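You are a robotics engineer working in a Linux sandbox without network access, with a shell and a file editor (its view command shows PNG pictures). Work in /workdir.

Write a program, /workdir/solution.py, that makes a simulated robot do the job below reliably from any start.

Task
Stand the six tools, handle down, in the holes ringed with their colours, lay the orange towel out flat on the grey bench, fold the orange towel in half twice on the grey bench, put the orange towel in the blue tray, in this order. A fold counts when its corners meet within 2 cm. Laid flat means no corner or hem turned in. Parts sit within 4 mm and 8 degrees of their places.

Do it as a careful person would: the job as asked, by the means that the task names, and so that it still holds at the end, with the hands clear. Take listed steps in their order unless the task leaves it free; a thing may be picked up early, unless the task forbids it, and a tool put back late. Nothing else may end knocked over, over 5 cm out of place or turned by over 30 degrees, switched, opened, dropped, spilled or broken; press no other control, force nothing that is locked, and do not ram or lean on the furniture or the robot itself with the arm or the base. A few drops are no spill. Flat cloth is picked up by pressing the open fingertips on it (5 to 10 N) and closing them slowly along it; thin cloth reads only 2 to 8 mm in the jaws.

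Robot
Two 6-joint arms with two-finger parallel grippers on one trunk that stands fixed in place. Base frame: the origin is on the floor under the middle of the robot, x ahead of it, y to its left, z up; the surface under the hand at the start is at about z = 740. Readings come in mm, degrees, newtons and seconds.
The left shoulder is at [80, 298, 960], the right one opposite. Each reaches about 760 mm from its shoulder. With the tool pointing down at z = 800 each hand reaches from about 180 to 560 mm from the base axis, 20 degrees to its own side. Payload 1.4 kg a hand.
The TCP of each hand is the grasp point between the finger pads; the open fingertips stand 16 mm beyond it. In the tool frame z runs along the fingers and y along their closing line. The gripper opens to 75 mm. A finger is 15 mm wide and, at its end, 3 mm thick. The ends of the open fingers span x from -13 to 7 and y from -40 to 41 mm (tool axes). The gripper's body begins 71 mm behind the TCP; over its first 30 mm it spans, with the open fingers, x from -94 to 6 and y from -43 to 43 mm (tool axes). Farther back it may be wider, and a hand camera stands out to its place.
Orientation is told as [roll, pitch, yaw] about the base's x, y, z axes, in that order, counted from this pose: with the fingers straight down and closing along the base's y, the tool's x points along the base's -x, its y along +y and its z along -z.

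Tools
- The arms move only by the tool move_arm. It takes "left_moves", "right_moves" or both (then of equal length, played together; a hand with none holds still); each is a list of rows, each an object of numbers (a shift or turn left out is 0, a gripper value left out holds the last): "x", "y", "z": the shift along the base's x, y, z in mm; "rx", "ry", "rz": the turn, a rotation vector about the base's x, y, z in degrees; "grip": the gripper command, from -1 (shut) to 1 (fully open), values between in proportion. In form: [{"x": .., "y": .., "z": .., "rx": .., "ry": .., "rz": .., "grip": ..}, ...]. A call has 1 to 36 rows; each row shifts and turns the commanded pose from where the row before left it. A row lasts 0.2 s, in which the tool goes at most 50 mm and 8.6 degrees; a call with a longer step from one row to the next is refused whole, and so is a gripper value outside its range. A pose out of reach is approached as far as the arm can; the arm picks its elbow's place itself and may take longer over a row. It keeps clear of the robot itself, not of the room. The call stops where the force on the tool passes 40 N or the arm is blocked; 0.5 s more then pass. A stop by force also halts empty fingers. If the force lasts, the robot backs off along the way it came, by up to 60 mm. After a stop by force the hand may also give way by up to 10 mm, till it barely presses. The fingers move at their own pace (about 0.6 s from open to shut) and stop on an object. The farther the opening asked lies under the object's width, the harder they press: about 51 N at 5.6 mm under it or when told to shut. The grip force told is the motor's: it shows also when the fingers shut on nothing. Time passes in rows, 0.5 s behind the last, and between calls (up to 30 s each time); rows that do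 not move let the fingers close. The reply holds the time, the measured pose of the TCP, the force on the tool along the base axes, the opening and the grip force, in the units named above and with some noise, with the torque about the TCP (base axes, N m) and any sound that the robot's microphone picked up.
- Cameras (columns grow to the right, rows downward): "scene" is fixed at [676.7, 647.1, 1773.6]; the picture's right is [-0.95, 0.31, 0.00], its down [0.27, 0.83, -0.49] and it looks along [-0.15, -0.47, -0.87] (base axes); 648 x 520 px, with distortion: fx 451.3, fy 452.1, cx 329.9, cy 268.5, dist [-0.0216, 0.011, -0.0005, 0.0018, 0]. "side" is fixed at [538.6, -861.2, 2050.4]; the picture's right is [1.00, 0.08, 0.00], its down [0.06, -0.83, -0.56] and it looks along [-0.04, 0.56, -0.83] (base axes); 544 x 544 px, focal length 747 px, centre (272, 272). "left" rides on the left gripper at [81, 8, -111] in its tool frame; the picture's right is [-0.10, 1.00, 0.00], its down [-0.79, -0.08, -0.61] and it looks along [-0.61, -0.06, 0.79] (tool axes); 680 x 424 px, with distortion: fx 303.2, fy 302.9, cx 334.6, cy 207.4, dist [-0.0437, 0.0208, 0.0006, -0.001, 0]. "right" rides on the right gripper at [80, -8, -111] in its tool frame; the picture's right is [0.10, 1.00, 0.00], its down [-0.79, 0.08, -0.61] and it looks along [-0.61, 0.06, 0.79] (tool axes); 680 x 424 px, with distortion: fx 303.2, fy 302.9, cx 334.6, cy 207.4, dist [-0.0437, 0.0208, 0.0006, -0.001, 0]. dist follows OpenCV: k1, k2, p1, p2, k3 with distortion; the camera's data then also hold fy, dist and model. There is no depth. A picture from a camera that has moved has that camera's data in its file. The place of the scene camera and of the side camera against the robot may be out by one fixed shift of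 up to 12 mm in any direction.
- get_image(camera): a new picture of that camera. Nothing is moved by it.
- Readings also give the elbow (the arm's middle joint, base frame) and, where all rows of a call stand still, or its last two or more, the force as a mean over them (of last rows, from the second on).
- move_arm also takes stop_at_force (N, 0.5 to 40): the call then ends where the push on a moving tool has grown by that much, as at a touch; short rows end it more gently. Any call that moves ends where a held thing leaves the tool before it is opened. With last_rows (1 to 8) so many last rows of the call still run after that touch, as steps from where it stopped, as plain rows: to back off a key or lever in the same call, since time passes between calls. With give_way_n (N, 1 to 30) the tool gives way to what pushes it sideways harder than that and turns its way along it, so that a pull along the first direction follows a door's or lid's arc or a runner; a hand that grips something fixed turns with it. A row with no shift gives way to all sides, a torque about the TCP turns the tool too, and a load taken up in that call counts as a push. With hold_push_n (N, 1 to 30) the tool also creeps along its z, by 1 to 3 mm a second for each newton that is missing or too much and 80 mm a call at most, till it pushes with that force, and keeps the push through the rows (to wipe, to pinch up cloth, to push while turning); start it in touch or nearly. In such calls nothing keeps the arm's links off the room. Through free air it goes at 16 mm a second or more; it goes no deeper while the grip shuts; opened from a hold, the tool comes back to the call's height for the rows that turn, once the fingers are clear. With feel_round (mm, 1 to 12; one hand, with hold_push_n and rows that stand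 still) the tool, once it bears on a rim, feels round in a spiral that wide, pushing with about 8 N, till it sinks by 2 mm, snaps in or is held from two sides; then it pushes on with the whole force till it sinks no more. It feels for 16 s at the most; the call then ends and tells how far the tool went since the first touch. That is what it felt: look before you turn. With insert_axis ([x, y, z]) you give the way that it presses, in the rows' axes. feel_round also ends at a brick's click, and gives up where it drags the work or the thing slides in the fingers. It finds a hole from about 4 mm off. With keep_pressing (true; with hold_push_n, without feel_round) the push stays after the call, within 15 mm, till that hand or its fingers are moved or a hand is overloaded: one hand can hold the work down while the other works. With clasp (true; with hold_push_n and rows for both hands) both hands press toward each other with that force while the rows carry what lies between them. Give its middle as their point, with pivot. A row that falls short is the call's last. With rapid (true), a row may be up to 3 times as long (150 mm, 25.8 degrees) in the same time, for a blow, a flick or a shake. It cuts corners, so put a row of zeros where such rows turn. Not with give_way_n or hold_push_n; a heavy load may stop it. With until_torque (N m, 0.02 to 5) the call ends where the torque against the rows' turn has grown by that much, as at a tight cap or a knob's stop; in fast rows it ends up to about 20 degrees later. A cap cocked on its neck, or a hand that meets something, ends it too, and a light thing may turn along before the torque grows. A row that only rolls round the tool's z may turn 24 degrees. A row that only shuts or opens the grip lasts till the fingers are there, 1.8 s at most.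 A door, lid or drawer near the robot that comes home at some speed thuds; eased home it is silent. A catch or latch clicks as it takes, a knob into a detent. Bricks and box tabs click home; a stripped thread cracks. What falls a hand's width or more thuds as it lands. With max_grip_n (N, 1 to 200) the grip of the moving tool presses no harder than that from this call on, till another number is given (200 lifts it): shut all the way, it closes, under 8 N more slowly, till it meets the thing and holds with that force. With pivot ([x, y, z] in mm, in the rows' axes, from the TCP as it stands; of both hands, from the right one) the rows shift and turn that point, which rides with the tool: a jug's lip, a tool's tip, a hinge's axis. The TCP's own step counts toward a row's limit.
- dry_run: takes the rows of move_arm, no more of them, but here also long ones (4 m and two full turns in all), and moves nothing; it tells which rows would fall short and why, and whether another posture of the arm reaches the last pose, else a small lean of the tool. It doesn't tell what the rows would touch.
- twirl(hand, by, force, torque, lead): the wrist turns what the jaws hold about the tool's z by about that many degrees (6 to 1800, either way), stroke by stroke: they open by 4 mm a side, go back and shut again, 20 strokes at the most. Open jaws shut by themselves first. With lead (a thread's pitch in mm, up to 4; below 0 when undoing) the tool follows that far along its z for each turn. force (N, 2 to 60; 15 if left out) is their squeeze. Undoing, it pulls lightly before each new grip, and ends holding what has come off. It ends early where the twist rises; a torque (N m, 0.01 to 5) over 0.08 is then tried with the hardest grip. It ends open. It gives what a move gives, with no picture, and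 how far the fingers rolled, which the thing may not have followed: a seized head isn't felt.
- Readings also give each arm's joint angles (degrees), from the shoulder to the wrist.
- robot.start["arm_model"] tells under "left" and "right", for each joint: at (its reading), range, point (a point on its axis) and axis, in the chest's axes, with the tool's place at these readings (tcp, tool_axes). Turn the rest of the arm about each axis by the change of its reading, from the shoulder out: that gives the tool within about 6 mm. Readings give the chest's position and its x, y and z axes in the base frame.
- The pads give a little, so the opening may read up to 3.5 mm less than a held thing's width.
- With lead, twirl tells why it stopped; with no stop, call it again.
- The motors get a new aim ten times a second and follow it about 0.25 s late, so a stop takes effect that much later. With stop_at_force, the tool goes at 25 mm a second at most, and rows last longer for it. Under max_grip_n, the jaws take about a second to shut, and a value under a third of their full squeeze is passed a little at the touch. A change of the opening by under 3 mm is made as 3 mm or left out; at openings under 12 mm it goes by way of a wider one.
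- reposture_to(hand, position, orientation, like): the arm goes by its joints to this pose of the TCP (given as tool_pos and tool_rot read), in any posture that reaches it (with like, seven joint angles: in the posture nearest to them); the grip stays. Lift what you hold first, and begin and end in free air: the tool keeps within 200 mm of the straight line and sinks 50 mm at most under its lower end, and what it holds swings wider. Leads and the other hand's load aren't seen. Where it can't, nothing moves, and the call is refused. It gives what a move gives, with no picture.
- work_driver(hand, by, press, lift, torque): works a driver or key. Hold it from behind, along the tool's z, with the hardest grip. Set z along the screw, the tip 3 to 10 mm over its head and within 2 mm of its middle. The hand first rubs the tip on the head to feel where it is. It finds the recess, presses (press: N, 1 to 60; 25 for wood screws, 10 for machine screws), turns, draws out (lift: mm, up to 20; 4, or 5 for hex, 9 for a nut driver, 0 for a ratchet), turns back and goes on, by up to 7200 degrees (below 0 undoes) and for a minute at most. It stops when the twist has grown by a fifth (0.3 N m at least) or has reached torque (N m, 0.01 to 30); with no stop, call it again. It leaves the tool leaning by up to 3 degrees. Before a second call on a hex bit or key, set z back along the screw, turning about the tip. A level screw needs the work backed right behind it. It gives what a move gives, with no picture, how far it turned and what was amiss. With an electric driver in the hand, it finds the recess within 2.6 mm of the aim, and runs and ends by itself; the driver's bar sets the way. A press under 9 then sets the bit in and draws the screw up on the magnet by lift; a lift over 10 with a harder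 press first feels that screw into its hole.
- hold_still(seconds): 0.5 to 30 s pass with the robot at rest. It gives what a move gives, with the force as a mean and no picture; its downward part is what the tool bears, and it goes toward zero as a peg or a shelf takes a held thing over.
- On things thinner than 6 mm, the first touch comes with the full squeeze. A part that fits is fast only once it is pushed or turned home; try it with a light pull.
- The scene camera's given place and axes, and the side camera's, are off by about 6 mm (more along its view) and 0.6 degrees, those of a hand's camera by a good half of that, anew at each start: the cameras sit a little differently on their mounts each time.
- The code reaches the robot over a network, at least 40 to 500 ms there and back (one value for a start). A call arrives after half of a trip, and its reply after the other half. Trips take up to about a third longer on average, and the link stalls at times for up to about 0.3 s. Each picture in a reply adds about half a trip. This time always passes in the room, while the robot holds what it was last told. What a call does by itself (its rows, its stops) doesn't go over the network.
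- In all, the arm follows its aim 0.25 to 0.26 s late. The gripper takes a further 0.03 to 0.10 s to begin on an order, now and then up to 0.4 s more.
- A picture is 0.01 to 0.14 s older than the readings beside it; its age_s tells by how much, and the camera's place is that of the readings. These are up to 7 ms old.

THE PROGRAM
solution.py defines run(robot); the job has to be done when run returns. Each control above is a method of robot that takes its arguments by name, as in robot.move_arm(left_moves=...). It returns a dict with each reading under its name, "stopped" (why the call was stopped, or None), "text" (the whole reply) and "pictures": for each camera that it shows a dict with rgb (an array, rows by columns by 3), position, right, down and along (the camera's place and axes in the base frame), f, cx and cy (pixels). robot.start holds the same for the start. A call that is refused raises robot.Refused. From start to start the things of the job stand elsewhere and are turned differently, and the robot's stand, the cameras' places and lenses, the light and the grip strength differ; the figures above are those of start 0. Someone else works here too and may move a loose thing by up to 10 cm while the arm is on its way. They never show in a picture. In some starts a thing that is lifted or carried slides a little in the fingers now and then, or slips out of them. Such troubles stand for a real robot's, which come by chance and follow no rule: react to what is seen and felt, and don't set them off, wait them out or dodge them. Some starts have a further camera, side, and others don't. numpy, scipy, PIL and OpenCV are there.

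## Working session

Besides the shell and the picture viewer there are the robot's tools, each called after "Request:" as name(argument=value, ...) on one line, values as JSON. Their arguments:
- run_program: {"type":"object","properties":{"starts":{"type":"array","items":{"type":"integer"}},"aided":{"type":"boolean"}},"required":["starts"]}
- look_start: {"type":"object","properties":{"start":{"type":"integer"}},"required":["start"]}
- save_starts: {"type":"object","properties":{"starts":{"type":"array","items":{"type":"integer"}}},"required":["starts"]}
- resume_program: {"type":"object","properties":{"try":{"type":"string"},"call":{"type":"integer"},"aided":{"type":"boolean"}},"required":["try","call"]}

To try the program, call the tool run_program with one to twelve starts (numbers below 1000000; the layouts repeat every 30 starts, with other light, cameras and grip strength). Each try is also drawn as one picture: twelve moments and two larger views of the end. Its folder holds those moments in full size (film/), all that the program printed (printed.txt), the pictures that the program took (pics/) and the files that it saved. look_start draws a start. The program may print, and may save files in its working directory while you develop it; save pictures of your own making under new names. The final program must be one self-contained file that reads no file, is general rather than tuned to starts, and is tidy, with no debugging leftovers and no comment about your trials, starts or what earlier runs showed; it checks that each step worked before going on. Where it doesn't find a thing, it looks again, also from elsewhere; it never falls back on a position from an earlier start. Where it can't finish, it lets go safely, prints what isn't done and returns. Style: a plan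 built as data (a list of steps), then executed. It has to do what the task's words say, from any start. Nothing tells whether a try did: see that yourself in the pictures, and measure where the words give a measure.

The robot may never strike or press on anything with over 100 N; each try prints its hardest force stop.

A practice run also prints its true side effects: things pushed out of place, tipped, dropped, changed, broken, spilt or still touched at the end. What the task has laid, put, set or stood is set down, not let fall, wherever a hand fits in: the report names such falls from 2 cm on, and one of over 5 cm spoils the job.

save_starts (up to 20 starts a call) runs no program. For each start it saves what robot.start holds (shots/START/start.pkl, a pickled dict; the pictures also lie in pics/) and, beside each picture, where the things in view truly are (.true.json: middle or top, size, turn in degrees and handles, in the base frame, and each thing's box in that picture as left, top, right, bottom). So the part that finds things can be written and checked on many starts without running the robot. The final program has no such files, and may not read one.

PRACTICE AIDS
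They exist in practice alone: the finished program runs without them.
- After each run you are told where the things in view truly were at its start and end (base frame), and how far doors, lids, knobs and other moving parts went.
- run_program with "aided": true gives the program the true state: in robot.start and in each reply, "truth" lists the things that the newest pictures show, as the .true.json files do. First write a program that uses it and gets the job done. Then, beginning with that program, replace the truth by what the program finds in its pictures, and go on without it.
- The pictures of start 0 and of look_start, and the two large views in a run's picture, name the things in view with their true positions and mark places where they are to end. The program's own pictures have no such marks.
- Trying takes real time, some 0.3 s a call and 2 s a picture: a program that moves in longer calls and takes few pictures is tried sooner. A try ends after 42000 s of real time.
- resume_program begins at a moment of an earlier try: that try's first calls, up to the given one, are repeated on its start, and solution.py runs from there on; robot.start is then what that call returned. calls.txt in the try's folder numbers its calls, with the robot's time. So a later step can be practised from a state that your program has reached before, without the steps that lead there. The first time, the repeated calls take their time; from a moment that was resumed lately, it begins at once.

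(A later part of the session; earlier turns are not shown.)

```bash
cd /workdir/dev; cat src/90_plan.py; cat src/76_fold.py
```

```text
# ---------------------------------------------------------------- the plan
# A step's check, if it has one, tells from fresh views of the bench whether its result holds.

Step = namedtuple('Step', 'name action check tries')


def build_plan(scene):
    """First the tools that lie next to the stand, while it leaves the wrist room, and each half from the middle outward; then the towel."""
    colours = sorted(COLOURS, key=lambda colour: (3, 4, 5, 2, 1, 0).index(scene.board.notches[colour]))
    return [Step('stand the %s tool in its hole' % colour, partial(stand_tool, colour=colour), None, 1) for colour in colours] + [
        Step('lay the towel flat', lay_flat, lies_flat, 16),
        Step('fold the towel in half', partial(fold_over, fold=FIRST_FOLD), lies_halved, 16),
        Step('allow for the thickness of the second fold', set_back, lies_in_two, 20),
        Step('turn the towel lengthwise', turn_towel, lies_turned, 32),
        Step('fold the towel in half again', partial(fold_over, fold=SECOND_FOLD), lies_quartered, 14),
        Step('put the towel in the tray', put_in_tray, lies_in_tray, 9),
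        Step('put the tray back', return_tray, None, 2),
        Step('see that all tools stand', check_tools, None, 2)]


def attempt(scene, name, action, *arguments):
    """The result of an action, True if it has none, or False if it fails."""
    try:
        result = action(scene, *arguments)
    except TROUBLES as trouble:
        scene.rig.say('Could not %s: %s' % (name, trouble))
        LOG('TROUBLE', trouble, CORNERS(), '' if isinstance(trouble, Failure) else traceback.format_exc())
        return False
    return True if result is None else result


def clear_hands(scene):
    put_down(scene)
    withdraw(scene.rig)


def inspect(scene):
    """Frees both hands and returns fresh views of the bench."""
    put_down(scene)
    views = overview(scene, scene.rig.arms.values())
    DUMP('after', views)
    if fit_tray(scene, views[1:3]):
        scene.book_tray()
    return views


def execute(scene, plan):
    """Works through the plan, going back as far as a failed step has undone earlier ones; returns the steps left undone."""
    used, k, missed = dict.fromkeys(plan, 0), 0, 0
    while k < len(plan) and used[plan[k]] < plan[k].tries:
        step = plan[k]
        used[step] += 1
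        LOG('STEP', step.name)
        worked, views = attempt(scene, step.name, step.action), None
        if step.check:
            views = attempt(scene, 'look at the bench', inspect) or attempt(scene, 'take the hands clear', clear_hands) and attempt(scene, 'look at the bench', inspect)
            if not views:
                break
            worked = worked and attempt(scene, 'check the towel', step.check, views)
        scene.rig.say('%s: %s' % ('Done' if worked else 'Not yet done', step.name))
        LOG('DONE' if worked else 'NOT DONE', step.name, REPORT(), STACK())
        CHECKPOINT(step.name, scene)
        if worked:
            k, missed = k + 1, 0
        elif views:
            if scene.rig.spent > 1:
                break
            missed += 1
            while plan[k - 1].check and not (missed < 4 and attempt(scene, 'check the towel', plan[k - 1].check, views)):
                k -= 1
    return plan[k:]


def run(robot):
    robot = Spy(robot); VAR.update(MAIN_VAR)
    scene = Scene(robot)
    if attempt(scene, 'find the tools', survey):
        CHECKPOINT('surveyed', scene)
        undone = [step.name for step in execute(scene, build_plan(scene))]
        if undone and scene.tray:
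            attempt(scene, 'put the tray back', return_tray)
        undone = undone or ['make the corners %s meet' % where for where, gap in scene.gaps.items() if gap > CORNERS_MEET]
    else:
        undone = ['the whole job']
    attempt(scene, 'take the hands clear', clear_hands)
    LOG('LEFT', undone, REPORT())
    print('Not done: %s.' % '; '.join(undone) if undone else 'All done.')


# ---------------------------------------------------------------- folding the towel
# A state of the towel: its height at the near, right, far and left side, the bounds of its length (along x) and width,
# how far a corner may be missing, and the area that creases may cover.

State = namedtuple('State', 'heights least most lack creases')
SPREAD = State((LAYER,) * 4, (345, 270), (430, 315), 20, np.inf)
FLAT = State((LAYER,) * 4, (398, 285), (430, 312), 14, 400)
HALVED = State((16, 12, 12, 12), (188, 275), (225, 328), 24, np.inf)
DOUBLED = State(HALVED.heights, (170, 265), (250, 345), 40, np.inf)
TURNED = State((12, 12, 12, 16), (275, 188), (328, 225), 24, np.inf)
QUARTERED = State((24, 22, 22, 26), (132, 178), (172, 230), 34, np.inf)
CORNERS_MEET = 20.0
# The gap that is taken, against the share of the time spent: narrow while there is time to fold anew, and at last any.
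PATIENCE = (0.35, 0.72, 0.86), (16.5, CORNERS_MEET, 60)
HEM_BULGE = {2: 2.8, 4: 1.5}  # how much wider the gap looks between so many layers
PEER_DISTANCE = 178.0
# The second fold's thickness brings its inner layer forward. So the first fold's upper right corner
# is laid a little to the left, and is set back farther once that fold holds.
FIRST_OFFSET, ALLOWANCE = 13.0, 23.0
NUDGES = 3

HEM_INSET = 21.0
HOVER = 60.0  # the height from which a hand looks at its corner
# A fold: the state before it; how far the hands lean and roll for the pinch, how deep and hard they take the hem and how far they go along with it;
# how high they draw the hem, the length that is laid over, how far they roll to lay it down and how far they may part;
# and where each hand ends, ahead and to the left of the place on the far hem that matches its grip.
Fold = namedtuple('Fold', 'state lean opening depth force follow lift radius roll stretch ends release')
FIRST_FOLD = Fold(FLAT, 8.0, 54.0, 42.0, 4.0, 0.0, 250.0, 168.0, 0.0, 25.0, {'left': (-41, 16, 0), 'right': (-50, 8, 0)}, ((12, 3), (56, -2), (62, 80)))
SECOND_FOLD = Fold(TURNED, 21.0, 62.0, 53.0, 8.0, 28.0, 116.0, 111.0, 15.0, 8.0, {'left': (-39, 1, 0), 'right': (-41, -1, 0)}, ((22, 0), (26, 14), (62, 14), (66, 80)))
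OWN_CORNERS = {'left': (0, 3), 'right': (1, 2)}  # the near and the far one


def peer(scene, arm, target, directions, yaw):
    """A close view of a target along the first direction that has room, with the hand's heading as near to yaw as it can be; or None."""
    other = scene.rig.other(arm)
    for direction in directions:
        axes = {swerve: swing_onto(-UP, direction) @ hand_axes(yaw + swerve, -17) for swerve in range(-180, 180, 15)}
        options = [(0.5 * abs(swerve), (target - PEER_DISTANCE * direction - R @ arm.mount()[0], R)) for swerve, R in axes.items()]
        cost, pose = cheapest(scene, arm, options, FULL_OPENING, rest_pose(other))
        LOG('   peer', arm.name, target, direction, yaw, cost, yaw_of(pose[1]), arm.slack(pose), scene.room(arm, pose, FULL_OPENING))
        if cost < 150:
            travel(scene, {arm: pose, other: rest_pose(other)}, {arm: FULL_OPENING}, rest=4)
            return look(scene, arm.name, (target[:2] - 90, target[:2] + 90))
    return None


def around_corner(view, corner, z):
    """A fine plan of a corner's surroundings, and the cells in which the view shows the towel at this level."""
    plan = Plan(corner[:2] - 75, corner[:2] + 75, 0.5)
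    cloth = (plan.lay(view, view.towel.astype(np.float32), z) > 0.5) & (length(plan.xy - corner[:2]) < 75)
    if cloth.sum() < 2000:
        raise Failure('its corner is not in view')
    return plan, cloth


def outmost(plan, mask, outward):
    out = plan.xy[mask] @ along(outward)[:2]
    return plan.xy[mask][out > out.max() - 1].mean(0)


def layer_corners(view, corner, outward, top):
    """Seen from above, the corner of the uppermost layer, which ends where the shading steps, and the ends of what stands out under it.

    Also tells whether that layer lies smooth behind its corner."""
    plan, stack = around_corner(view, corner, top)
    shading = plan.lay(view, np.log(view.rgb[..., :2].astype(np.float32).sum(2) + 10), top)
    fine, coarse = (np.dstack(np.gradient(cv2.GaussianBlur(shading, (0, 0), s), plan.cell)) for s in (1.6, 5.6))
    steps = length(fine - coarse)
    even = steps < max(3.5 * np.median(steps[stack]), 0.008)
    upper = largest_patch(cv2.morphologyEx((stack & even).astype(np.uint8), cv2.MORPH_OPEN, disc(12)) > 0)
    points = [outmost(plan, upper, outward) + 5.3 * along(outward)[:2]] + [outmost(plan, stack, outward + swerve) for swerve in (-28, 0, 28)]
    behind = stack & ((plan.xy - points[0]) @ rz(outward + 135)[:2, :2] > 8).all(-1)
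    return points, upper[behind].sum() > 0.9 * behind.sum()


def stacked_corners(scene, arm, corner, outward, layers):
    """The corners that lie stacked at one corner of the towel, the uppermost first, or None; the lowest of four is looked for from the side."""
    floor = BENCH + floor_under(scene, at_height(corner, BENCH))
    top = floor + LAYER * layers + 1
    above = peer(scene, arm, at_height(corner, top), [-UP], outward + 180)
    if above is None:
        return None
    points, smooth = layer_corners(above, corner, outward, top)
    directions = [unit(along(outward + 135) - dip * UP) for dip in (0.6, 0.9, 1.3)]
    beside = layers > 2 and peer(scene, arm, at_height(points[2], (floor + top) / 2), directions, outward + 135)
    DUMP('peer', ([above, beside or None], corner, outward, floor, top, (), np.array(STACK())))
    if beside:
        points.append(outmost(*around_corner(beside, points[2], floor - 2), outward - 22))
    LOG('  PEER', _STATE['n'], arm.name, floor, layers, smooth, cdist(points, points).max(), ((np.array(points[1:]) - points[0]) @ rz(outward + 45)[:2, :2]).round().tolist(), STACK())
    return np.array(points) if smooth else None


def gap_between(points, layers):
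    return np.inf if points is None else cdist(points, points).max() - HEM_BULGE[layers]


def will_do(scene, where, gap, margin=0.0):
    """Notes the gap between the corners, and tells whether to go on with it."""
    scene.gaps[where] = gap - margin
    scene.rig.say('The corners %s %s' % (where, 'are %.0f mm apart' % gap if gap < np.inf else 'cannot be made out'))
    return min(gap - margin, 59) < np.interp(scene.rig.spent, *PATIENCE)


def nudge(scene, corner, place, outward, layers, hop):
    """Pinches the uppermost layer's corner with the right hand, lifts it by hop, and lays it down at the place; it springs back a little."""
    arm, tip = scene.rig.right, Tip(at_height(corner, BENCH), outward + 180, 0)
    LOG('NUDGE', layers, hop, (place - corner) @ rz(outward + 45)[:2, :2], STACK())
    peel(scene, {arm: tip}, layers)
    if is_holding(arm):
        R, height = arm.pose[1], BENCH + floor_under(scene, tip.point) + LAYER * layers + 10
        end = at_height(corner + 1.3 * (place - corner), height) + 25 * along(tip.inward)
        carry(scene, {arm: [(at_height(tips_of(arm.pose), height), R)] + [(end + hop * UP, R)] * bool(hop) + [(end, R)]}, speed=60, rest=3)
        scene.rig.settle({arm: tips_at(end, arm.pose[1])}, 2.0, 16 * UP, (1, 1, 0.3), tries=3)
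    let_go(scene, {arm: [3 * along(outward) + 6 * UP, 10 * along(outward) + 60 * UP]}, 50)


def match_corners(scene, where, corner, outward, layers):
    """Whether the corners that lie stacked on the right meet; as long as it is the uppermost that lies astray, it is laid anew."""
    for left in range(NUDGES, -1, -1):
        points = stacked_corners(scene, scene.rig.right, corner, outward, layers)
        gap = gap_between(points, layers)
        if scene.just_folded and gap < np.inf and len(points) > 4:
            scene.trim -= 0.4 * np.clip(1 + (points[0] - points[4]) @ along(outward + 45)[:2], -14, 14)
        scene.just_folded = False
        if will_do(scene, where, gap):
            return True
        if not left or gap > 36 or length(points - points[0]).max() < gap:
            return False
        place = (points[2] + points[-1]) / 2 if layers > 2 else points[1] + FIRST_OFFSET * along(outward + 135)[:2]
        nudge(scene, points[0], place, outward, layers, 22)
        corner = points[2]


def lies_as(state, scene, views):
    """Whether the towel lies as a full, smooth rectangle of this state's size; notes its corners."""
    footprint = towel_footprint(views, BENCH + np.mean(state.heights) / 2)
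    box = footprint.box()
    if box is None:
        return False
    scene.towel, seen, share = fit_towel(views, box, state.heights, 0.08)
    sizes = sizes_of(scene.towel).reshape(2, 2)[:, ::-1]
    lack, creased = footprint.lack_at(scene.towel), footprint.creased_within(scene.towel, 0)
    LOG('  slab', scene.towel.astype(int).tolist(), sizes.ravel().round(), share, 'lack', lack, 'creased', creased, CORNERS())
    return (sizes > state.least).all() and (sizes < state.most).all() and share > 0.68 and lack.max() < state.lack and creased < state.creases


def lies_halved(scene, views):
    """Whether the towel lies folded in half, with its corners meeting; on the left the gap looks wider than it is."""
    if not lies_as(HALVED, scene, views):
        return False
    yaw = frame_yaw(scene.towel)
    left = gap_between(stacked_corners(scene, scene.rig.left, scene.towel[3], yaw + 45, 2), 2)
    return will_do(scene, 'on the left of the first fold', left, 4.0) and match_corners(scene, 'on the right of the first fold', scene.towel[2], yaw - 45, 2)


def lies_quartered(scene, views):
    """Whether the towel lies on the bench folded twice, with its corners meeting."""
    return (lies_as(QUARTERED, scene, views) and not floor_under(scene, at_height(scene.towel.mean(0), BENCH))
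            and match_corners(scene, 'of the second fold', scene.towel[2], frame_yaw(scene.towel) - 45, 4))


def sight_corner(view, state, corners, k):
    """One of the towel's corners, refitted to the rims close by it."""
    uv = rim_of(view, view.towel, view.tray)
    close = length(view.on_level(uv, BENCH + LAYER)[:, :2] - corners[k]) < 80
    fitted, seen, share = fit_slab([(view, uv[close])], corners, state.heights, 1.0)
    LOG('  corner', view.name, k, fitted[k], fitted[k] - corners[k], seen, share)
    return at_height(fitted[k] if min(seen[k], seen[k - 1]) > 20 else corners[k], BENCH)


def sight_towel(scene, arm, state, k):
    """One of the towel's corners and the heading of its sides, as the hand above that corner sees them."""
    view = look(scene, arm.name)
    DUMP('hover', [view])
    corners, seen, share = fit_towel([view], scene.towel, state.heights, 0.15)
    LOG('  sight', arm.name, (corners - scene.towel).round().tolist(), seen, share)
    if share < 0.55 or min(seen[k], seen[k - 1]) < 30 or length(corners - scene.towel).min() > 22:
        raise Failure('the towel has moved')
    return sight_corner(view, state, corners, k), frame_yaw(corners)


def check_grips(scene, grips, opening):
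    for arm, pose in grips.items():
        if arm.slack(pose) < 0 or scene.room(arm, pose, opening) < 3:
            raise Failure('the %s hand cannot get at the towel' % arm.name)


def hem_axes(fold, arm, ahead, roll=0.0):
    return turn(roll * along(ahead + 90)) @ hand_axes(ahead - 90 * arm.side, fold.lean)


def take_hem(scene, fold):
    """Pinches the near hem by its corners; returns the heading across it, and how far from its side of the towel each hand has it."""
    arms, ahead = scene.rig.arms.values(), heading(scene.towel[1] - scene.towel[0]) + 90

    def grips_at(corners):
        grips = {arm: tips_at(corner + rz(ahead) @ [fold.depth - fold.opening / 2, -arm.side * HEM_INSET, 0], hem_axes(fold, arm, ahead, -3)) for arm, corner in corners.items()}
        check_grips(scene, grips, fold.opening)
        return grips

    grips = grips_at({arm: at_height(scene.towel[OWN_CORNERS[arm.name][0]], BENCH) for arm in arms})
    travel(scene, {arm: raised(grip, HOVER) for arm, grip in grips.items()}, dict.fromkeys(arms, fold.opening), rest=4)
    corners = {arm: sight_towel(scene, arm, fold.state, OWN_CORNERS[arm.name][0])[0] for arm in arms}
    if fold.state is FLAT: ORDER()
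    pinch(scene.rig, {arm: (pose, shifted(pose, fold.follow * along(ahead))) for arm, pose in grips_at(corners).items()}, fold.opening, fold.force)
    check_holding(arms)
    LOG('  held', *[x for arm in arms for x in ((tips_of(arm.pose) - corners[arm]) @ rz(ahead), arm.width)], STACK())
    return ahead, {arm: (tips_of(arm.pose) - corners[arm]) @ along(ahead + 90) for arm in arms}


def sight_hem(scene, fold, arm, middle, ahead):
    """The last strip of what lies on the bench ahead of the hands, as this hand sees it; None if its hem does not lie clean."""
    view = look(scene, arm.name)
    DUMP('apex', [view])
    footprint, width = towel_footprint([view]), sizes_of(scene.towel)[2]
    forth, across = ((footprint.cells - middle[:2]) @ rz(ahead)[:2, :2]).T
    if (abs(across) < width / 2).sum() < 500:
        return None
    strip = rectangle(middle + (np.percentile(forth[abs(across) < width / 2], 99) - 45) * along(ahead), ahead, (45, width / 2))
    corners, seen, share = fit_towel([view], strip, fold.state.heights, 0.12)
    lack = footprint.lack_at(corners[2:])
    LOG('  apex', arm.name, arm.width, corners[2:].round().tolist(), (corners - strip)[2:].round().tolist(), seen, share, 'lack', lack, CORNERS())
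    return corners if seen[2] > 60 and lack.max() < 6 + fold.state.lack else None


def fold_over(scene, fold):
    """Lifts the near hem, which draws the far one into reach, and lays it onto that one, each hand by the sight of its own corner."""
    rig, arms = scene.rig, scene.rig.arms.values()
    ahead, insets = take_hem(scene, fold)
    scene.just_folded, scene.open_side, scene.turns = True, -45, 0
    LOG('  trim', scene.trim)
    trim = np.clip(scene.trim, -10, 10) * (fold is SECOND_FOLD)
    held = {arm: at_height(tips_of(arm.pose), BENCH) for arm in arms}
    middle, gap = sum(held.values()) / 2, length(held[rig.left] - held[rig.right])

    def carry_hem(points, way, speed):
        carry_cloth(scene, {arm: [(point + s * along(ahead) + z * UP, hem_axes(fold, arm, ahead, roll)) for s, z, roll in way] for arm, point in points.items()}, speed, rest=4)

    def ends_for(corners):
        ends = {arm: corner + rz(ahead) @ np.add(fold.ends[arm.name], (trim, insets[arm], 0)) for arm, corner in corners.items()}
        ends[rig.left] -= max(length(ends[rig.left] - ends[rig.right]) - gap - fold.stretch, 0) * along(ahead + 90)
        return ends

    back = np.clip(scene.workplace[0] + 12 - middle[0], -70, 10)
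    carry_hem({arm: point + 3 * arm.side * along(ahead + 90) for arm, point in held.items()}, [(0, 60, 0), (back, fold.lift, 0), (back, fold.radius, 0)], 110)
    strips = [strip for arm in arms for strip in [sight_hem(scene, fold, arm, middle, ahead)] if strip is not None]
    if not strips:
        raise Failure('the far hem does not lie clean')
    strip = np.mean(strips, 0)
    ahead = heading(strip[3] - strip[2]) - 90
    carry_hem(ends_for({arm: at_height(strip[OWN_CORNERS[arm.name][1]], BENCH) for arm in arms}), [(-0.84 * fold.radius, 1.02 * fold.radius, 0), (-45, HOVER, fold.roll)], 90)
    views = [look(scene, arm.name) for arm in arms]
    DUMP('near', views)
    ends = ends_for({arm: sight_corner(view, fold.state, strip, OWN_CORNERS[arm.name][1]) for arm, view in zip(arms, views)})
    carry_hem(ends, [(0, 10 + fold.state.heights[2], fold.roll)], 60)
    LOG('  before', *[x for arm in ends for x in (tips_of(arm.pose) - ends[arm], arm.width)], STACK())
    rig.settle({arm: tips_at(end + (10 + fold.state.heights[2]) * UP, arm.pose[1]) for arm, end in ends.items()}, 2.0, 16 * UP, (1, 1, 0.3), tries=3)
    LOG('  down', *[x for arm in ends for x in (ends[arm][:2], (tips_of(arm.pose) - ends[arm]), arm.width)], 'gap', gap, length(ends[rig.left] - ends[rig.right]), STACK())
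    let_go(scene, dict.fromkeys(arms, [s * along(ahead) + z * UP for s, z in fold.release]), 50)


def set_back(scene):
    """Sets the halved towel's upper right corner back by the allowance for the second fold."""
    corner, outward = scene.towel[2], frame_yaw(scene.towel) - 45
    axes = rz(outward + 45)[:2, :2]
    for left in range(NUDGES + 1, -1, -1):
        points = stacked_corners(scene, scene.rig.right, corner, outward, 2)
        if points is None:
            break
        ahead, back = (points[0] - points[1]) @ axes
        scene.rig.say('The upper corner lies %.0f mm back and %.0f mm ahead' % (back, ahead))
        if not left or abs(ahead) < 10 - left and abs(back - ALLOWANCE - 1) < 7.5 - 0.75 * left:
            return
        nudge(scene, points[0], points[1] + axes @ [-2, ALLOWANCE], outward, 2, 0)
        corner = points[2]
    if not will_do(scene, 'on the right of the first fold', np.inf):
        raise Failure('its corner does not lie smooth')


def lies_in_two(scene, views):
    return lies_as(TURNED, scene, views) or lies_as(HALVED, scene, views)


def turning_left(scene):
    """The turn and the shift that bring the halved towel lengthwise onto the workplace."""
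    corners, sizes = scene.towel, sizes_of(scene.towel)
    angle = wrap(-frame_yaw(corners) + 90 * (sizes[0] > sizes[1]) + 45, 180) - 45
    return angle, scene.workplace + [TOWEL_WIDTH / 2 + 12, 0] - corners.mean(0)


def lies_turned(scene, views):
    if not lies_as(TURNED, scene, views):
        return False
    angle, shift = turning_left(scene)
    return abs(angle) < 10 and -30 < shift[0] < 20 and abs(shift[1]) < 30


def turn_towel(scene):
    """Slides the halved towel round by two fingertips until it lies lengthwise."""
    angle, shift = turning_left(scene)
    middle, radius = at_height(scene.towel.mean(0), BENCH + 2 * LAYER), 120.0
    start, angle = 33 - angle, 1.05 * angle
    LOG('  TURN', angle, shift, start, STACK())
    scene.turns += 1
    slide(scene, {arm: [(middle + s * at_height(shift, 0) + arm.side * (radius + s * abs(angle) / 30) * along(start + s * angle), hand_axes(start + s * angle - 85))
                        for s in np.linspace(0, 1, 2 + int(abs(angle) / 18))] for arm in scene.rig.arms.values()}, 1.5 * scene.turns)


# ---------------------------------------------------------------- putting the towel in the tray
# The folded towel is carried by the corner at which its own four corners lie, so that these cannot part.

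Hold = namedtuple('Hold', 'across opening depth follow side run')
HANG_HEIGHT = 272.0
HOLD = Hold(90.0, 64.0, 56.0, 27.0, 30.0, 20.0)
# The way by which it is laid down: the distance from where the hand ends, the height, and the hand's roll.
LANDING = (190, HANG_HEIGHT, 12), (180, 200, 12), (120, 150, 12), (50, 80, 15), (10, 35, 20), (0, 14, 20)


def packet_axes(inward, lean, roll):
    """The right hand's axes across the folded towel's corner, rolled so that the outer finger stands lower."""
    return turn(-roll * along(inward + 90)) @ hand_axes(inward - 90, lean)


def packet_grip(scene, corner, inward):
    """The least lean with which the right hand reaches the folded towel's corner, and its poses as it begins to close and as it ends."""
    arm, point = scene.rig.right, corner + rz(inward) @ [HOLD.depth - HOLD.opening / 2, HOLD.side, 0]
    for lean in (6, 12, 18, 24, 30):
        grip = (tips_at(point + HOLD.opening / 2 * np.sin(np.radians(14)) * UP, packet_axes(inward, lean, 14)),
                tips_at(point + HOLD.follow * along(inward), packet_axes(inward, lean, 30)))
        if min(map(arm.slack, grip)) > 6:
            break
    check_grips(scene, {arm: raised(grip[0], 4)}, HOLD.opening)
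    return lean, grip


def take_packet(scene):
    """Pinches the folded towel by its open corner, with the outer finger on the bench, and lifts it until it hangs; returns the hand's lean."""
    rig, arm = scene.rig, scene.rig.right
    _, grip = packet_grip(scene, at_height(scene.towel[2], BENCH), frame_yaw(scene.towel) + HOLD.across)
    travel(scene, {arm: raised(grip[0], 80), rig.left: rest_pose(rig.left)}, {arm: HOLD.opening}, rest=4)
    corner, yaw = sight_towel(scene, arm, QUARTERED, 2)
    inward = yaw + HOLD.across
    lean, grip = packet_grip(scene, corner, inward)
    pinch(rig, {arm: grip}, HOLD.opening, 9.0)
    check_holding([arm])
    tips = tips_of(arm.pose)
    LOG('  HELD', arm.width, lean, (tips - corner) @ rz(inward), ((STACK() - tips) @ rz(inward)).round().tolist())
    carry_cloth(scene, {arm: [(tips + s * along(inward + HOLD.run) + z * UP, packet_axes(inward, lean, 12)) for s, z in ((10, 60), (60, 150), (110, HANG_HEIGHT))]}, speed=100, rest=2)
    LOG('  HUNG', arm.width, ((STACK() - tips_of(arm.pose)) @ rz(inward)).round().tolist())
    return lean


def lay_packet(scene, frame, lean, way, rest):
    """Takes the hanging towel along a part of the way by which it comes to lie lengthwise about the origin of a frame."""
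    grip = np.array([-94, -75, TRAY_FLOOR]) + rz(HOLD.across - 90) @ [HOLD.depth - HOLD.opening / 2 + HOLD.follow - 6, HOLD.side, 0]
    arm, end, inward = scene.rig.right, frame[0] + frame[1] @ grip, heading(frame[1][:, 0]) + HOLD.across - 90
    carry_cloth(scene, {arm: [(end + s * along(inward + HOLD.run) + z * UP, packet_axes(inward, lean, roll)) for s, z, roll in way]}, speed=100, rest=rest)
    LOG('  IN', arm.width, (tips_of(arm.pose) - end) @ rz(inward), ((STACK() - end) @ rz(inward)).round().tolist())
    return inward


def put_in_tray(scene):
    """Lays the folded towel into the tray, which is looked at anew while the towel hangs over it."""
    rig = scene.rig
    lean = take_packet(scene)
    lay_packet(scene, scene.tray.pose, lean, LANDING[:1], 4)
    views = [look(scene, name) for name in ['right', *rig.fixed]]
    DUMP('lifted', views)
    fit_tray(scene, views)
    scene.tray_touched, scene.open_side = True, scene.tray.yaw - 135
    inward = lay_packet(scene, scene.tray.pose, lean, LANDING, 2)
    let_go(scene, {rig.right: [s * along(inward) + z * UP for s, z in ((-10, 10), (-50, 22), (-56, 90))]}, 50)


def lies_in_tray(scene, views):
    """Whether the towel lies within the tray's walls and has kept its shape, as seen from above."""
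    find_tray(scene, views[1:3])
    look_at(scene.rig, scene.rig.right, scene.tray.pose[0], 400)
    views = [look(scene, 'right')]
    DUMP('intray', views)
    fit_tray(scene, views)
    footprint = towel_footprint(views, BENCH + 22)
    box = footprint.box()
    if box is None:
        return False
    beyond, sizes = np.percentile(outside_sides(scene.tray.corners, footprint.cells).max(1), 99.5), np.sort(sizes_of(box)[:2])
    LOG('  in tray', footprint.area, sizes, footprint.area / sizes.prod(), beyond, scene.tray.to_local(at_height(box.mean(0), BENCH)), frame_yaw(box) - scene.tray.yaw, scene.tray.pose[0], scene.tray.yaw, CORNERS())
    if beyond > 2 or (sizes < QUARTERED.least).any() or (sizes > np.add(QUARTERED.most, 12)).any() or footprint.area < 0.78 * sizes.prod():
        return False
    return match_corners(scene, 'in the tray', box[1], frame_yaw(box) - 135, 4)
```

```bash
cd /workdir/dev; cat src/10_geometry.py src/40_arms.py; cat devlib.py
```

```text
import re
import time
from collections import namedtuple
from functools import lru_cache, partial

import cv2
import numpy as np
from scipy.ndimage import gaussian_filter1d
from scipy.optimize import least_squares, linear_sum_assignment
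from scipy.spatial.distance import cdist
from scipy.spatial.transform import Rotation

# Lengths are in mm and angles in degrees.

BENCH = 740.0
TIME_LIMIT, WALL_TIME_LIMIT = 5400.0, 18000.0  # s on the robot's clock and on the computer's, after which the towel is left as it is
UP = np.array([0.0, 0.0, 1.0])


class Failure(Exception):
    """A step could not be done."""


TROUBLES = Failure, ValueError  # the fits raise the second where pictures give them too little to go on


# ---------------------------------------------------------------- geometry

def unit(v):
    v = np.asarray(v, float)
    return v / (np.linalg.norm(v, axis=-1, keepdims=True) + 1e-12)


def length(v):
    return np.linalg.norm(v, axis=-1)


def turn(vector):
    return cv2.Rodrigues(np.radians(np.asarray(vector, float)))[0]


def turn_of(R):
    return Rotation.from_matrix(R).as_rotvec(degrees=True)


def rx(a):
    return turn([a, 0, 0])


def ry(a):
    return turn([0, a, 0])


def rz(a):
    return turn([0, 0, a])


def heading(v):
    return np.degrees(np.arctan2(v[1], v[0]))


def along(a):
    return np.array([np.cos(np.radians(a)), np.sin(np.radians(a)), 0.0])


def wrap(a, period=360.0):
    return (a + period / 2) % period - period / 2


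def at_height(p, z):
    return np.array([p[0], p[1], z], float)


def hand_axes(yaw, lean=0.0, roll=0.0):
    """Tool axes with the fingers down, leaning toward the heading yaw and rolled to its left."""
    return rz(yaw) @ rx(roll) @ ry(180 - lean)


def nudged(pose, x):
    """A pose shifted by x[:3] and turned about its own origin by x[3:6]."""
    return pose[0] + x[:3], turn(x[3:6]) @ pose[1]


def chain(a, b):
    """The pose b, given in the frame a, as seen from outside that frame."""
    return a[0] + a[1] @ b[0], a[1] @ b[1]


def undo(pose):
    return -pose[1].T @ pose[0], pose[1].T


def shifted(pose, shift):
    return pose[0] + shift, pose[1]


def raised(pose, height):
    return shifted(pose, height * UP)


def swing_onto(a, b):
    """The least turn that takes the direction a to b."""
    return turn(unit(np.cross(a, b)) * np.degrees(np.arctan2(length(np.cross(a, b)), np.dot(a, b))))


# ---------------------------------------------------------------- arm kinematics
# Joints, counted alike on both sides: swing, shoulder, elbow, wrist pitch, wrist yaw, wrist roll.

SIDES = {'left': 1, 'right': -1}
UPPER_ARM, FOREARM, WRIST_LINK, SHOULDER_OUT, ELBOW_BEND = 264.0, 252.2, 74.0, 20.0, 13.76
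WRIST_TO_TCP = np.array([43.97, 0.0, 166.3])


def arm_base(side):
    return np.array([60.0, 300.0 * side, 960.0])


def arm_chain(side, q):
    """Shoulder, elbow, wrist pitch joint, wrist centre, and the tool's axes."""
    pitch = q[1] + q[2] + q[3]
    a = np.radians([90, q[1], q[1] + q[2] - ELBOW_BEND, pitch])
    links = np.array([SHOULDER_OUT, UPPER_ARM, FOREARM, WRIST_LINK])
    points = arm_base(side) + np.outer(np.cumsum(links * np.sin(a)), along(q[0])) + np.outer(np.cumsum(links * np.cos(a)), UP)
    return points, rz(q[0]) @ ry(pitch) @ rx(q[4]) @ rz(q[5])


def forward(side, q):
    points, R = arm_chain(side, q)
    return points[3] + R @ WRIST_TO_TCP, R


def inverse(side, p, R):
    w = p - R @ WRIST_TO_TCP - arm_base(side)
    swing = heading(w)
    M = rz(-swing) @ R
    pitch = np.degrees(np.arctan2(M[0, 2], M[2, 2])) % 360
    yaw = np.degrees(np.arcsin(np.clip(-M[1, 2], -1, 1)))
    roll = np.degrees(np.arctan2(M[1, 0], M[1, 1]))
    out = np.hypot(w[0], w[1]) - SHOULDER_OUT - WRIST_LINK * np.sin(np.radians(pitch))
    up = w[2] - WRIST_LINK * np.cos(np.radians(pitch))
    bend = np.arccos(np.clip((out ** 2 + up ** 2 - UPPER_ARM ** 2 - FOREARM ** 2) / (2 * UPPER_ARM * FOREARM), -1, 1))
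    shoulder = np.degrees(np.arctan2(out, up) - np.arctan2(FOREARM * np.sin(bend), UPPER_ARM + FOREARM * np.cos(bend)))
    elbow = np.degrees(bend) + ELBOW_BEND
    return np.array([swing, shoulder, elbow, pitch - shoulder - elbow, yaw, roll])


def slack(q):
    """Degrees left to the nearest joint limit, or to a nearly stretched elbow."""
    return min(q[1] + 60, 112 - q[1], q[2] - 24, 170 - q[2], 88 - abs(q[3]), 88 - abs(q[4]), 118 - abs(q[5]))


def jacobian(side, q):
    """Shift (mm) and turn (degrees) of the tool for one degree at each joint."""
    points, R = arm_chain(side, q)
    tcp = points[3] + R @ WRIST_TO_TCP
    across = along(q[0] + 90)
    axes = np.array([UP, across, across, across, R @ rz(-q[5])[:, 0], R[:, 2]])
    pivots = np.array([arm_base(side), *points, points[3]])
    return np.vstack([np.radians(np.cross(axes, tcp - pivots)).T, axes.T])


# ---------------------------------------------------------------- arms

FULL_OPENING = 75.0
FINGERTIPS = np.array([[5.8, -39.0, 13.5], [5.8, 39.0, 13.5]])
# How far the command must lead each joint before it moves, upward and downward in angle.
FRICTION = np.array([[0.3, 1.5, 0.85, 1.3, 1.1, 0.85], [-0.3, -1.45, -1.35, -1.3, -1.1, -0.85]])
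GEAR_PLAY = np.array([0.25, 0.0, 0.0, 0.0, 0.1, 0.1])
STIFFNESS = np.array([80.0, 80.0, 80.0, 10.0, 10.0, 10.0])  # N m for one radian
JOINT_RANGE = np.array([[-170, -80, 19, -87, -87, -117], [170, 115, 172, 87, 87, 117]])
WRIST_LEAD = np.array([0.0, 0.0, 0.0, 0.6, 0.6, 0.6])  # rows by which the slow wrist is led
# Spread of an arm's errors: six joint offsets, the camera's shift and turn, the wrist's sag.
ARM_ERROR_SPREAD = np.array([1.0, 1.0, 1.2, 2.0, 2.0, 2.0, 3.5, 3.5, 3.5, 0.35, 0.35, 0.35, 0.4])

# Cuts through a finger: tool z, the x of its slanting edge, its thickness.
FINGER_CUTS = ((16, -7, 3), (-10, -29, 9), (-32, -49, 15), (-42, -65, 19), (-55, -95, 24), (-70, -97, 27))


def box_corners(low, high):
    return np.array([[x, y, z] for x in (low[0], high[0]) for y in (low[1], high[1]) for z in (low[2], high[2])], float)


def gripper_parts(opening):
    """Convex parts of the hand, each by its corners in the tool's frame."""
    parts = [box_corners((-94, -43, -101), (6, 43, -71)), box_corners((-80, -35, -200), (-8, 35, -101)), box_corners((72, -20, -134), (96, 20, -109))]
    for side in (-1, 1):
        cuts = [[(x, side * (opening / 2 + y), z) for x in (7, edge) for y in (0, thickness)] for z, edge, thickness in FINGER_CUTS]
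        parts += [np.array(a + b, float) for a, b in zip(cuts, cuts[1:])]
    return parts


@lru_cache(maxsize=None)
def gripper_points(opening, count=5):
    """Points all over the hand, in the tool's frame."""
    pairs = [(a, b) for part in gripper_parts(opening) for k, a in enumerate(part) for b in part[k + 1:]]
    return np.unique(np.round([a + s * (b - a) for a, b in pairs for s in np.linspace(0, 1, count)]), axis=0)


def body_of(side, pose, opening):
    """Centres and radii of balls that cover the hand and its arm."""
    q = inverse(side, *pose)
    (shoulder, elbow, pitch, wrist), _ = arm_chain(side, q)
    crook = elbow + rz(q[0]) @ ry(q[1] + q[2]) @ [-60, 0, 0]
    motor = wrist + rz(q[0]) @ ry(q[1:4].sum()) @ [-66, 0, 0]
    links = [(shoulder + elbow) / 2, elbow, *np.linspace(crook, pitch, 5), wrist, motor]
    hand = pose[0] + gripper_points(5 * round(opening / 5), 3) @ pose[1].T
    return np.vstack([links, hand]), np.append([35, 45, 40, 36, 36, 38, 50, 42, 46], np.zeros(len(hand)))


class Arm:
    """One arm: what it reads, what it was told, and its calibration."""

    def __init__(self, name, start):
        self.name, self.side = name, SIDES[name]
        self.errors = np.zeros(len(ARM_ERROR_SPREAD))
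        self.q, self.way = None, np.zeros(6)
        self.read(start)
        self.aim = self.q.copy()
        p, R = forward(self.side, self.q)
        C, axes = camera_pose(start['pictures'][name])
        self.given_mount = R.T @ (C - p), R.T @ axes

    def read(self, reply):
        R = Rotation.from_euler('xyz', reply[self.name + '_tool_rot'], degrees=True).as_matrix() @ hand_axes(0)
        self.note(inverse(self.side, np.array(reply[self.name + '_tool_pos']), R))
        self.width, self.posture = reply[self.name + '_gripper_width'], list(reply[self.name + '_joint angles'])
        self.force = np.array(reply.get(self.name + '_mean force', reply[self.name + '_ft_force']))

    def read_picture(self, picture):
        C, axes = camera_pose(picture)
        R = axes @ self.given_mount[1].T
        self.note(inverse(self.side, C - R @ self.given_mount[0], R))

    def note(self, q):
        if self.q is not None:
            self.way = np.clip(self.way + (q - self.q) / np.maximum(GEAR_PLAY, 0.2), -1, 1)
        self.q = q

    def true_joints(self, q, way=0.0, errors=None):
        errors = self.errors if errors is None else errors
        reach = UPPER_ARM * np.sin(np.radians(q[1])) + FOREARM * np.sin(np.radians(q[1] + q[2] - ELBOW_BEND))
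        sag = np.array([0, 0.0013 * (reach - 300), 0, (0.9 + errors[12]) * np.sin(np.radians(q[1:4].sum())), 0, 0])
        return q + errors[:6] + sag - GEAR_PLAY * way

    def joints_for(self, pose):
        q = inverse(self.side, *pose)
        return 2 * q - self.true_joints(q)

    def slack(self, pose):
        q = self.joints_for(pose)
        return slack(q) if q[2] > ELBOW_BEND + 3 else q[2] - 24 - length(forward(self.side, self.true_joints(q))[0] - pose[0]) / 3

    @property
    def pose(self):
        return forward(self.side, self.true_joints(self.q, self.way))

    def mount(self, errors=None):
        return nudged(self.given_mount, (self.errors if errors is None else errors)[6:12])

    def camera(self, pose=None, errors=None):
        (p, R), (C, axes) = pose or self.pose, self.mount(errors)
        return p + R @ C, R @ axes

    def tool_for(self, camera):
        C, axes = self.mount()
        R = camera[1] @ axes.T
        return camera[0] - R @ C, R

    def hide_gripper(self, view):
        """Marks the fingers and the gripper's body as not to be read in this hand's picture."""
        half = self.width / 2
        parts = [[(x, y, z) for x, z in ((9, -69), (-90, -69), (9, -90)) for y in (-60, 60)]]
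        for s in (-1, 1):
            parts.append([(x, s * (half + y), z) for x, z, thick in ((8, 17, 4), (-5, 17, 4), (8, -8, 7), (-22, -8, 7)) for y in (-0.5, thick)])
            parts.append([(x, s * (half + y), z) for x, z, thick in ((8, -8, 7), (-22, -8, 7), (9, -50, 19), (9, -70, 21), (-72, -70, 21))
                          for y in (-0.5, thick)])
        for part in parts:
            hull = cv2.convexHull(np.round(view.project(part, self.mount())).astype(np.int32))
            cv2.fillConvexPoly(view.free, hull, 0)
        view.free = cv2.erode(view.free, np.ones((3, 3)))

    def lean_for(self, q, force):
        """How far the command must lie beyond the joints for the tool to push with this force."""
        return np.degrees(np.degrees(jacobian(self.side, q)[:3].T @ force / 1000) / STIFFNESS)

    def aims(self, track):
        """Commands, one for each row, that take the joints along a track in spite of their friction."""
        where, lead, out = self.q.copy(), np.clip(self.aim - self.q, FRICTION[1], FRICTION[0]), []
        for k, q in enumerate(track):
            step = q - where
            moves = abs(step) > 0.12
            lead = np.where(moves, np.where(step > 0, FRICTION[0], FRICTION[1]), lead)
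            where = np.where(moves, q, where)
            out.append(where + lead + WRIST_LEAD * (track[min(k + 1, len(track) - 1)] - q))
        return out


def pose_between(a, b, share):
    return a[0] + share * (b[0] - a[0]), turn(share * turn_of(b[1] @ a[1].T)) @ a[1]


class Rig:
    """Both arms and all cameras."""

    def __init__(self, robot):
        self.robot = robot
        self.arms = {name: Arm(name, robot.start) for name in SIDES}
        self.left, self.right = self.arms['left'], self.arms['right']
        self.fixed = {name: camera_pose(p) for name, p in robot.start['pictures'].items() if name not in SIDES}
        self.stopped, self.time, self.began = None, 0.0, time.monotonic()

    @property
    def spent(self):
        """The share of the time allowed that has passed."""
        return max(self.time / TIME_LIMIT, (time.monotonic() - self.began) / WALL_TIME_LIMIT)

    def say(self, text):
        print('%5.0f s  %s.' % (self.time, text))

    def other(self, arm):
        return self.right if arm is self.left else self.left

    def look(self, name):
        picture = self.robot.get_image(camera=name)['pictures'][name]
        if name in self.fixed:
            return View(name, picture, self.fixed[name])
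        arm = self.arms[name]
        arm.read_picture(picture)
        view = View(name, picture, arm.camera())
        view.joints = arm.q, arm.way
        arm.hide_gripper(view)
        return view

    def play(self, aims, grips=None, rest=0, **options):
        """Sends joint commands, a list for each arm, as rows; grips lists an opening (mm) or None for each of them.

        Commands that the robot finds out of reach are left out."""
        grips, count = grips or {}, len(next(iter(aims.values())))
        aims = {arm: np.clip(track, *JOINT_RANGE) for arm, track in aims.items()}
        rows, owners = {arm: [] for arm in aims}, []
        last = {arm: forward(arm.side, arm.aim) for arm in aims}
        for k in range(count):
            poses = {arm: forward(arm.side, aims[arm][k]) for arm in aims}
            steps = {arm: np.append(poses[arm][0] - last[arm][0], turn_of(poses[arm][1] @ last[arm][1].T)) for arm in aims}
            parts = 1 + int(max(max(length(s[:3]) / 49, length(s[3:]) / 8.5) for s in steps.values()) / (3 if options.get('rapid') else 1))
            for arm in aims:
                row = dict(zip(('x', 'y', 'z', 'rx', 'ry', 'rz'), (steps[arm] / parts).tolist()))
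                if arm in grips and grips[arm][k] is not None:
                    row['grip'] = float(np.clip(2 * grips[arm][k] / FULL_OPENING - 1, -1, 1))
                rows[arm] += [row] * parts
            last, owners = poses, owners + [k] * parts
        for first in range(0, len(owners) + rest, 36):
            try:
                reply = self.robot.move_arm(**{arm.name + '_moves': (rows[arm] + [{}] * rest)[first:first + 36] for arm in aims}, **options)
            except self.robot.Refused as refusal:
                raise Failure('a move was refused: %s' % refusal)
            self.take(reply)
            short = [int(number) for key in reply if 'out of reach' in key for number in re.findall(r'\d+', str(reply[key]))[:1]]
            if self.stopped or short:
                break
        stopped = self.stopped
        for arm in aims:
            arm.aim = np.clip(arm.q, *JOINT_RANGE) if stopped or short else aims[arm][-1]
            if short and not stopped or arm.posture[3] < ELBOW_BEND:
                self.restate(arm)
        self.stopped = stopped
        if short and not stopped:
            k = owners[min(first + min(short), len(owners)) - 1] + 2
            if k < count:
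                return self.play({arm: aims[arm][k:] for arm in aims}, {arm: grips[arm][k:] for arm in grips}, rest, **options)
        return not self.stopped

    def take(self, reply):
        self.stopped, self.time = reply['stopped'], reply['t']
        for arm in self.arms.values():
            arm.read(reply)

    def restate(self, arm):
        """Rows only tell changes; this gives an arm's command anew as a whole, with the elbow bent the usual way."""
        p, R = forward(arm.side, arm.aim)
        angles = Rotation.from_matrix(R @ hand_axes(0).T).as_euler('xyz', degrees=True)
        like = np.array(arm.posture)
        like[[1, 3, 4]] = arm.aim[1:4]
        try:
            self.take(self.robot.reposture_to(hand=arm.name, position=p.tolist(), orientation=angles.tolist(), like=like.tolist()))
        except self.robot.Refused as refusal:
            self.say('The %s arm keeps its command: %s' % (arm.name, refusal))
            LOG('TROUBLE refused', refusal)

    def tracks(self, paths, speed, straight=True):
        """Joint tracks, row by row, through the waypoints of each arm; all arms pass their waypoints together, with no speed given one in each row."""
        poses = {arm: [arm.pose, *path] for arm, path in paths.items()}
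        joints = {arm: np.array([arm.joints_for(pose) for pose in poses[arm]]) for arm in paths}
        rows = np.max([[1 + int(max(length(b[0] - a[0]) / (0.2 * speed), length(turn_of(b[1] @ a[1].T)) / 6.5, abs(step).max() / 7)) if speed else 1
                        for a, b, step in zip(poses[arm], poses[arm][1:], np.diff(joints[arm], axis=0))] for arm in paths], axis=0)
        legs = [(k, (row + 1) / count) for k, count in enumerate(rows) for row in range(count)]
        return {arm: [arm.joints_for(pose_between(poses[arm][k], poses[arm][k + 1], s)) if straight else q[k] + s * (q[k + 1] - q[k]) for k, s in legs]
                for arm, q in joints.items()}

    def move(self, paths, speed=160.0, straight=True, openings=None, rest=1, push=None):
        """Moves the arms through their waypoints, setting the openings at the outset and pushing as told all along."""
        aims, options = {}, {} if speed else {'rapid': True}
        for arm, track in self.tracks(paths, speed, straight).items():
            aims[arm] = [a + (0 if push is None else arm.lean_for(q, push)) for a, q in zip(arm.aims(track), track)]
        grips = {arm: [opening] * len(aims[arm]) for arm, opening in (openings or {}).items()}
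        return self.play(aims, grips, rest, **options)

    def grip(self, arms, openings, rest=0, **options):
        """Takes the fingers through a list of openings, one for each row, with the arms at rest."""
        return self.play({arm: [arm.aim] * len(openings) for arm in arms}, {arm: openings for arm in arms}, rest, **options)

    def settle(self, goals, tolerance=1.5, point=np.zeros(3), weights=(1, 1, 1), tries=5, swing=True):
        """Works the joints free of their friction until a point of each tool is at its goal; tells the largest miss."""
        for attempt in range(tries + 1):
            aims, worst = {}, 0.0
            for arm, goal in goals.items():
                p, R = arm.pose
                miss = np.append((goal[0] + goal[1] @ point - p - R @ point) * weights, turn_of(goal[1] @ R.T))
                worst = max(worst, length(miss[:3]))
                if length(miss[:3]) < tolerance and length(miss[3:]) < 1.5 + tolerance / 2:
                    continue
                J = jacobian(arm.side, arm.q)
                J[:3] = (J[:3] + np.radians(np.cross(J[3:].T, R @ point)).T) * np.array(weights)[:, None]
                free, scale = np.array([swing] + [True] * 5), np.array([1, 1, 1, 0.6, 0.6, 0.6])
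                for _ in range(2):
                    A = J * scale[:, None] * free
                    step = np.linalg.solve(A.T @ A + np.diag([0.6, 0.6, 0.6, 0.05, 0.05, 0.02]), A.T @ (miss * scale))
                    free = abs(step) > [0.12, 0.15, 0.15, 0.05, 0.05, 0.3]
                lead = arm.aim - arm.q
                needed = np.where(step > 0, FRICTION[0], FRICTION[1]) * 0.9
                needed = np.where(lead / needed > 0.75, lead, needed)
                aims[arm] = [arm.q + np.where(free, step + needed, 0.6 * lead)]
            if not aims or attempt == tries:
                break
            if not self.play(aims, rest=2):
                return np.inf
        return worst


# ======== development helpers (not part of the final program)
import copy, os, pickle, time, traceback
np.set_printoptions(precision=1, suppress=True, linewidth=220)
_STATE = dict(t=0.0, calls=0, truth={}, n=0)
def LOG(*a):
    with open('log.txt', 'a') as f:
        print('%6.1f #%d' % (_STATE['t'], _STATE['calls']), *[round(float(x), 2) if isinstance(x, (float, np.floating)) else x for x in a], file=f)
def SAVE(name, image):
    _STATE['n'] += 1
    cv2.imwrite('d%03d_%s.png' % (_STATE['n'], name), np.ascontiguousarray(image[..., ::-1]) if image.ndim == 3 else image)
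def DUMP(name, thing):
    _STATE['n'] += 1
    pickle.dump(thing, open('d%03d_%s.pkl' % (_STATE['n'], name), 'wb'))
def TRUTH(name):
    return _STATE['truth'].get(name)
def ALIAS():
    import sys, types
    m = types.ModuleType('<run_path>'); m.__dict__.update(globals()); sys.modules['<run_path>'] = m
def _slim(self):
    d = dict(self.__dict__); d.pop('lab', None); d['free'] = d['free'].astype(np.uint8); return d
def _fat(self, d):
    self.__dict__.update(d); self.free = self.free.astype(np.float32); self.lab = cv2.cvtColor(self.rgb.astype(np.float32) / 255, cv2.COLOR_RGB2Lab)
View.__getstate__, View.__setstate__ = _slim, _fat
class Spy:
    def __init__(self, robot):
        ALIAS()
        self._r = robot; self.start = robot.start; self.Refused = robot.Refused
        self._see(robot.start)
    def _see(self, r):
        _STATE['t'] = r.get('t', _STATE['t'])
        for o in r.get('truth', []):
            if 'top' in o: _STATE.setdefault('places', {})[o['name']] = o
            if 'centre' in o: _STATE['truth'][o['name']] = o
        odd = {k: v for k, v in r.items() if not any(s in k for s in ('tool_', 'ft_force', 'torque', 'gripper_', 'joint angles', 'elbow', 'chest', 'truth', 'pictures', 'text', 'arm_model', 'joints allow', 'mean force', 'taken', 'stops so far', 'stopped in')) and k != 't' and v}
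        if odd: LOG('  REPLY', odd)
    def __getattr__(self, name):
        def call(**k):
            r = getattr(self._r, name)(**k)
            _STATE['calls'] += 1
            self._see(r)
            return r
        return call
def CHECKPOINT(tag, scene, *things):
    robot, scene.rig.robot = scene.rig.robot, None
    pickle.dump((scene, things), open('cp_%d.pkl' % _STATE['calls'], 'wb'))
    scene.rig.robot = robot
    LOG('checkpoint', tag)
def RESTORE(robot, path):
    scene, things = pickle.load(open(path, 'rb'))
    scene.rig.robot = robot
    if getattr(scene, 'tray', None) is None:
        scene.tray = None
    _STATE['calls'] = int(path.split('_')[-1][:-4])
    return (scene, *things)
def TOWEL():
    o = TRUTH('orange towel')
    return np.array(o['own_corners'])
def SNAP(rig, tag, names=None):
    views = [rig.look(n) for n in (names or rig.fixed)]
    DUMP(tag, views)
    o = TRUTH('orange towel') or {}
    LOG('SNAP', _STATE['n'], tag, np.array(o.get('own_corners', [])).astype(int).tolist(), o.get('lies_open'), o.get('top_z'), {k: v for k, v in o.items() if k not in ('name', 'centre', 'corners', 'own_corners', 'lies_open', 'top_z', 'box')})
    return views
def TRUE_TRAY(scene):
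    o = TRUTH('blue tray') or _STATE['places']['blue tray']
    scene.tray = Tray(level_pose(o.get('centre', o.get('top')), wrap(o['yaw'] + 90, 180)))
def P(*a): return np.array(a, float)
def two(rig, a, b, Ra, Rb):
    return {rig.left: (np.array(a, float), Ra), rig.right: (np.array(b, float), Rb)}
def go(rig, *steps, **k):
    LOG('   slack', [[round(a.slack(p)) for a, p in poses.items()] for poses in steps])
    rig.move({a: [poses[a] for poses in steps] for a in steps[0]}, **k)
def VARIANT(base, variants):
    "the variant for this try, by the number of its folder"
    import glob
    n = max(int(os.path.basename(d)[:3]) for d in glob.glob('/workdir/runs/[0-9]*'))
    LOG('VARIANT', n, os.getcwd(), variants[(n - base) % len(variants)])
    return variants[(n - base) % len(variants)]
def CORNERS():
    o = TRUTH('orange towel') or {}
    return '| %s %s' % (str(np.array(o.get('own_corners', [])).astype(int).tolist()).replace(' ', ''), o.get('lies_open'))
VAR = {}
def REPORT():
    o = TRUTH('orange towel'); t = TRUTH('blue tray')
    if not o: return ''
    c = np.array(o['own_corners']); d = cdist(c[:, :2], c[:, :2]); order = c[:, 2].argsort()
    return 'open %s top %s pairs %s by height %s tray %s' % (o.get('lies_open'), o.get('top_z'), d[np.triu_indices(4, 1)].round(), (c[order] - c[order[0]] * [1, 1, 0]).astype(int).tolist(), t and (t['centre'], t['yaw']))
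def AUTORESTORE(robot):
    import glob, re
    best = (1e9, None)
    for log in glob.glob('/workdir/runs/*/log.txt'):
        for t, n in re.findall(r'([\d.]+) #(\d+) checkpoint', open(log).read()):
            path = os.path.dirname(log) + '/cp_%s.pkl' % n
            if abs(float(t) - robot.start['t']) < 1.5 and os.path.exists(path):
                s, _ = pickle.load(open(path, 'rb'))
                d = sum(length(forward(a.side, a.q)[0] - robot.start[a.name + '_tool_pos']) for a in s.rig.arms.values()) + abs(float(t) - robot.start['t'])
                best = min(best, (d, path))
    out = RESTORE(robot, best[1])
    LOG('restored', best)
    for a in out[0].rig.arms.values():
        a.read(robot.start)
    return out
def ORDER():
    "truth indices: A1 (lower, left), A2 (upper, left), B1 (lower, right), B2 (upper, right) of the halved towel"
    if not TRUTH('orange towel'): return
    c = TOWEL(); o = c[:, 0].argsort(); held, free = o[:2], o[2:]
    held = held[np.argsort(-c[held, 1])]; free = free[np.argsort(-c[free, 1])]
    VAR['order'] = [free[0], held[0], free[1], held[1]]
class _Rows(np.ndarray):
    def __str__(self): return '| ' + str(np.asarray(self).round(1).tolist()).replace(' ', '')
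def STACK():
    return (TOWEL()[VAR['order']] if 'order' in VAR else np.zeros((4, 3))).view(_Rows)
```

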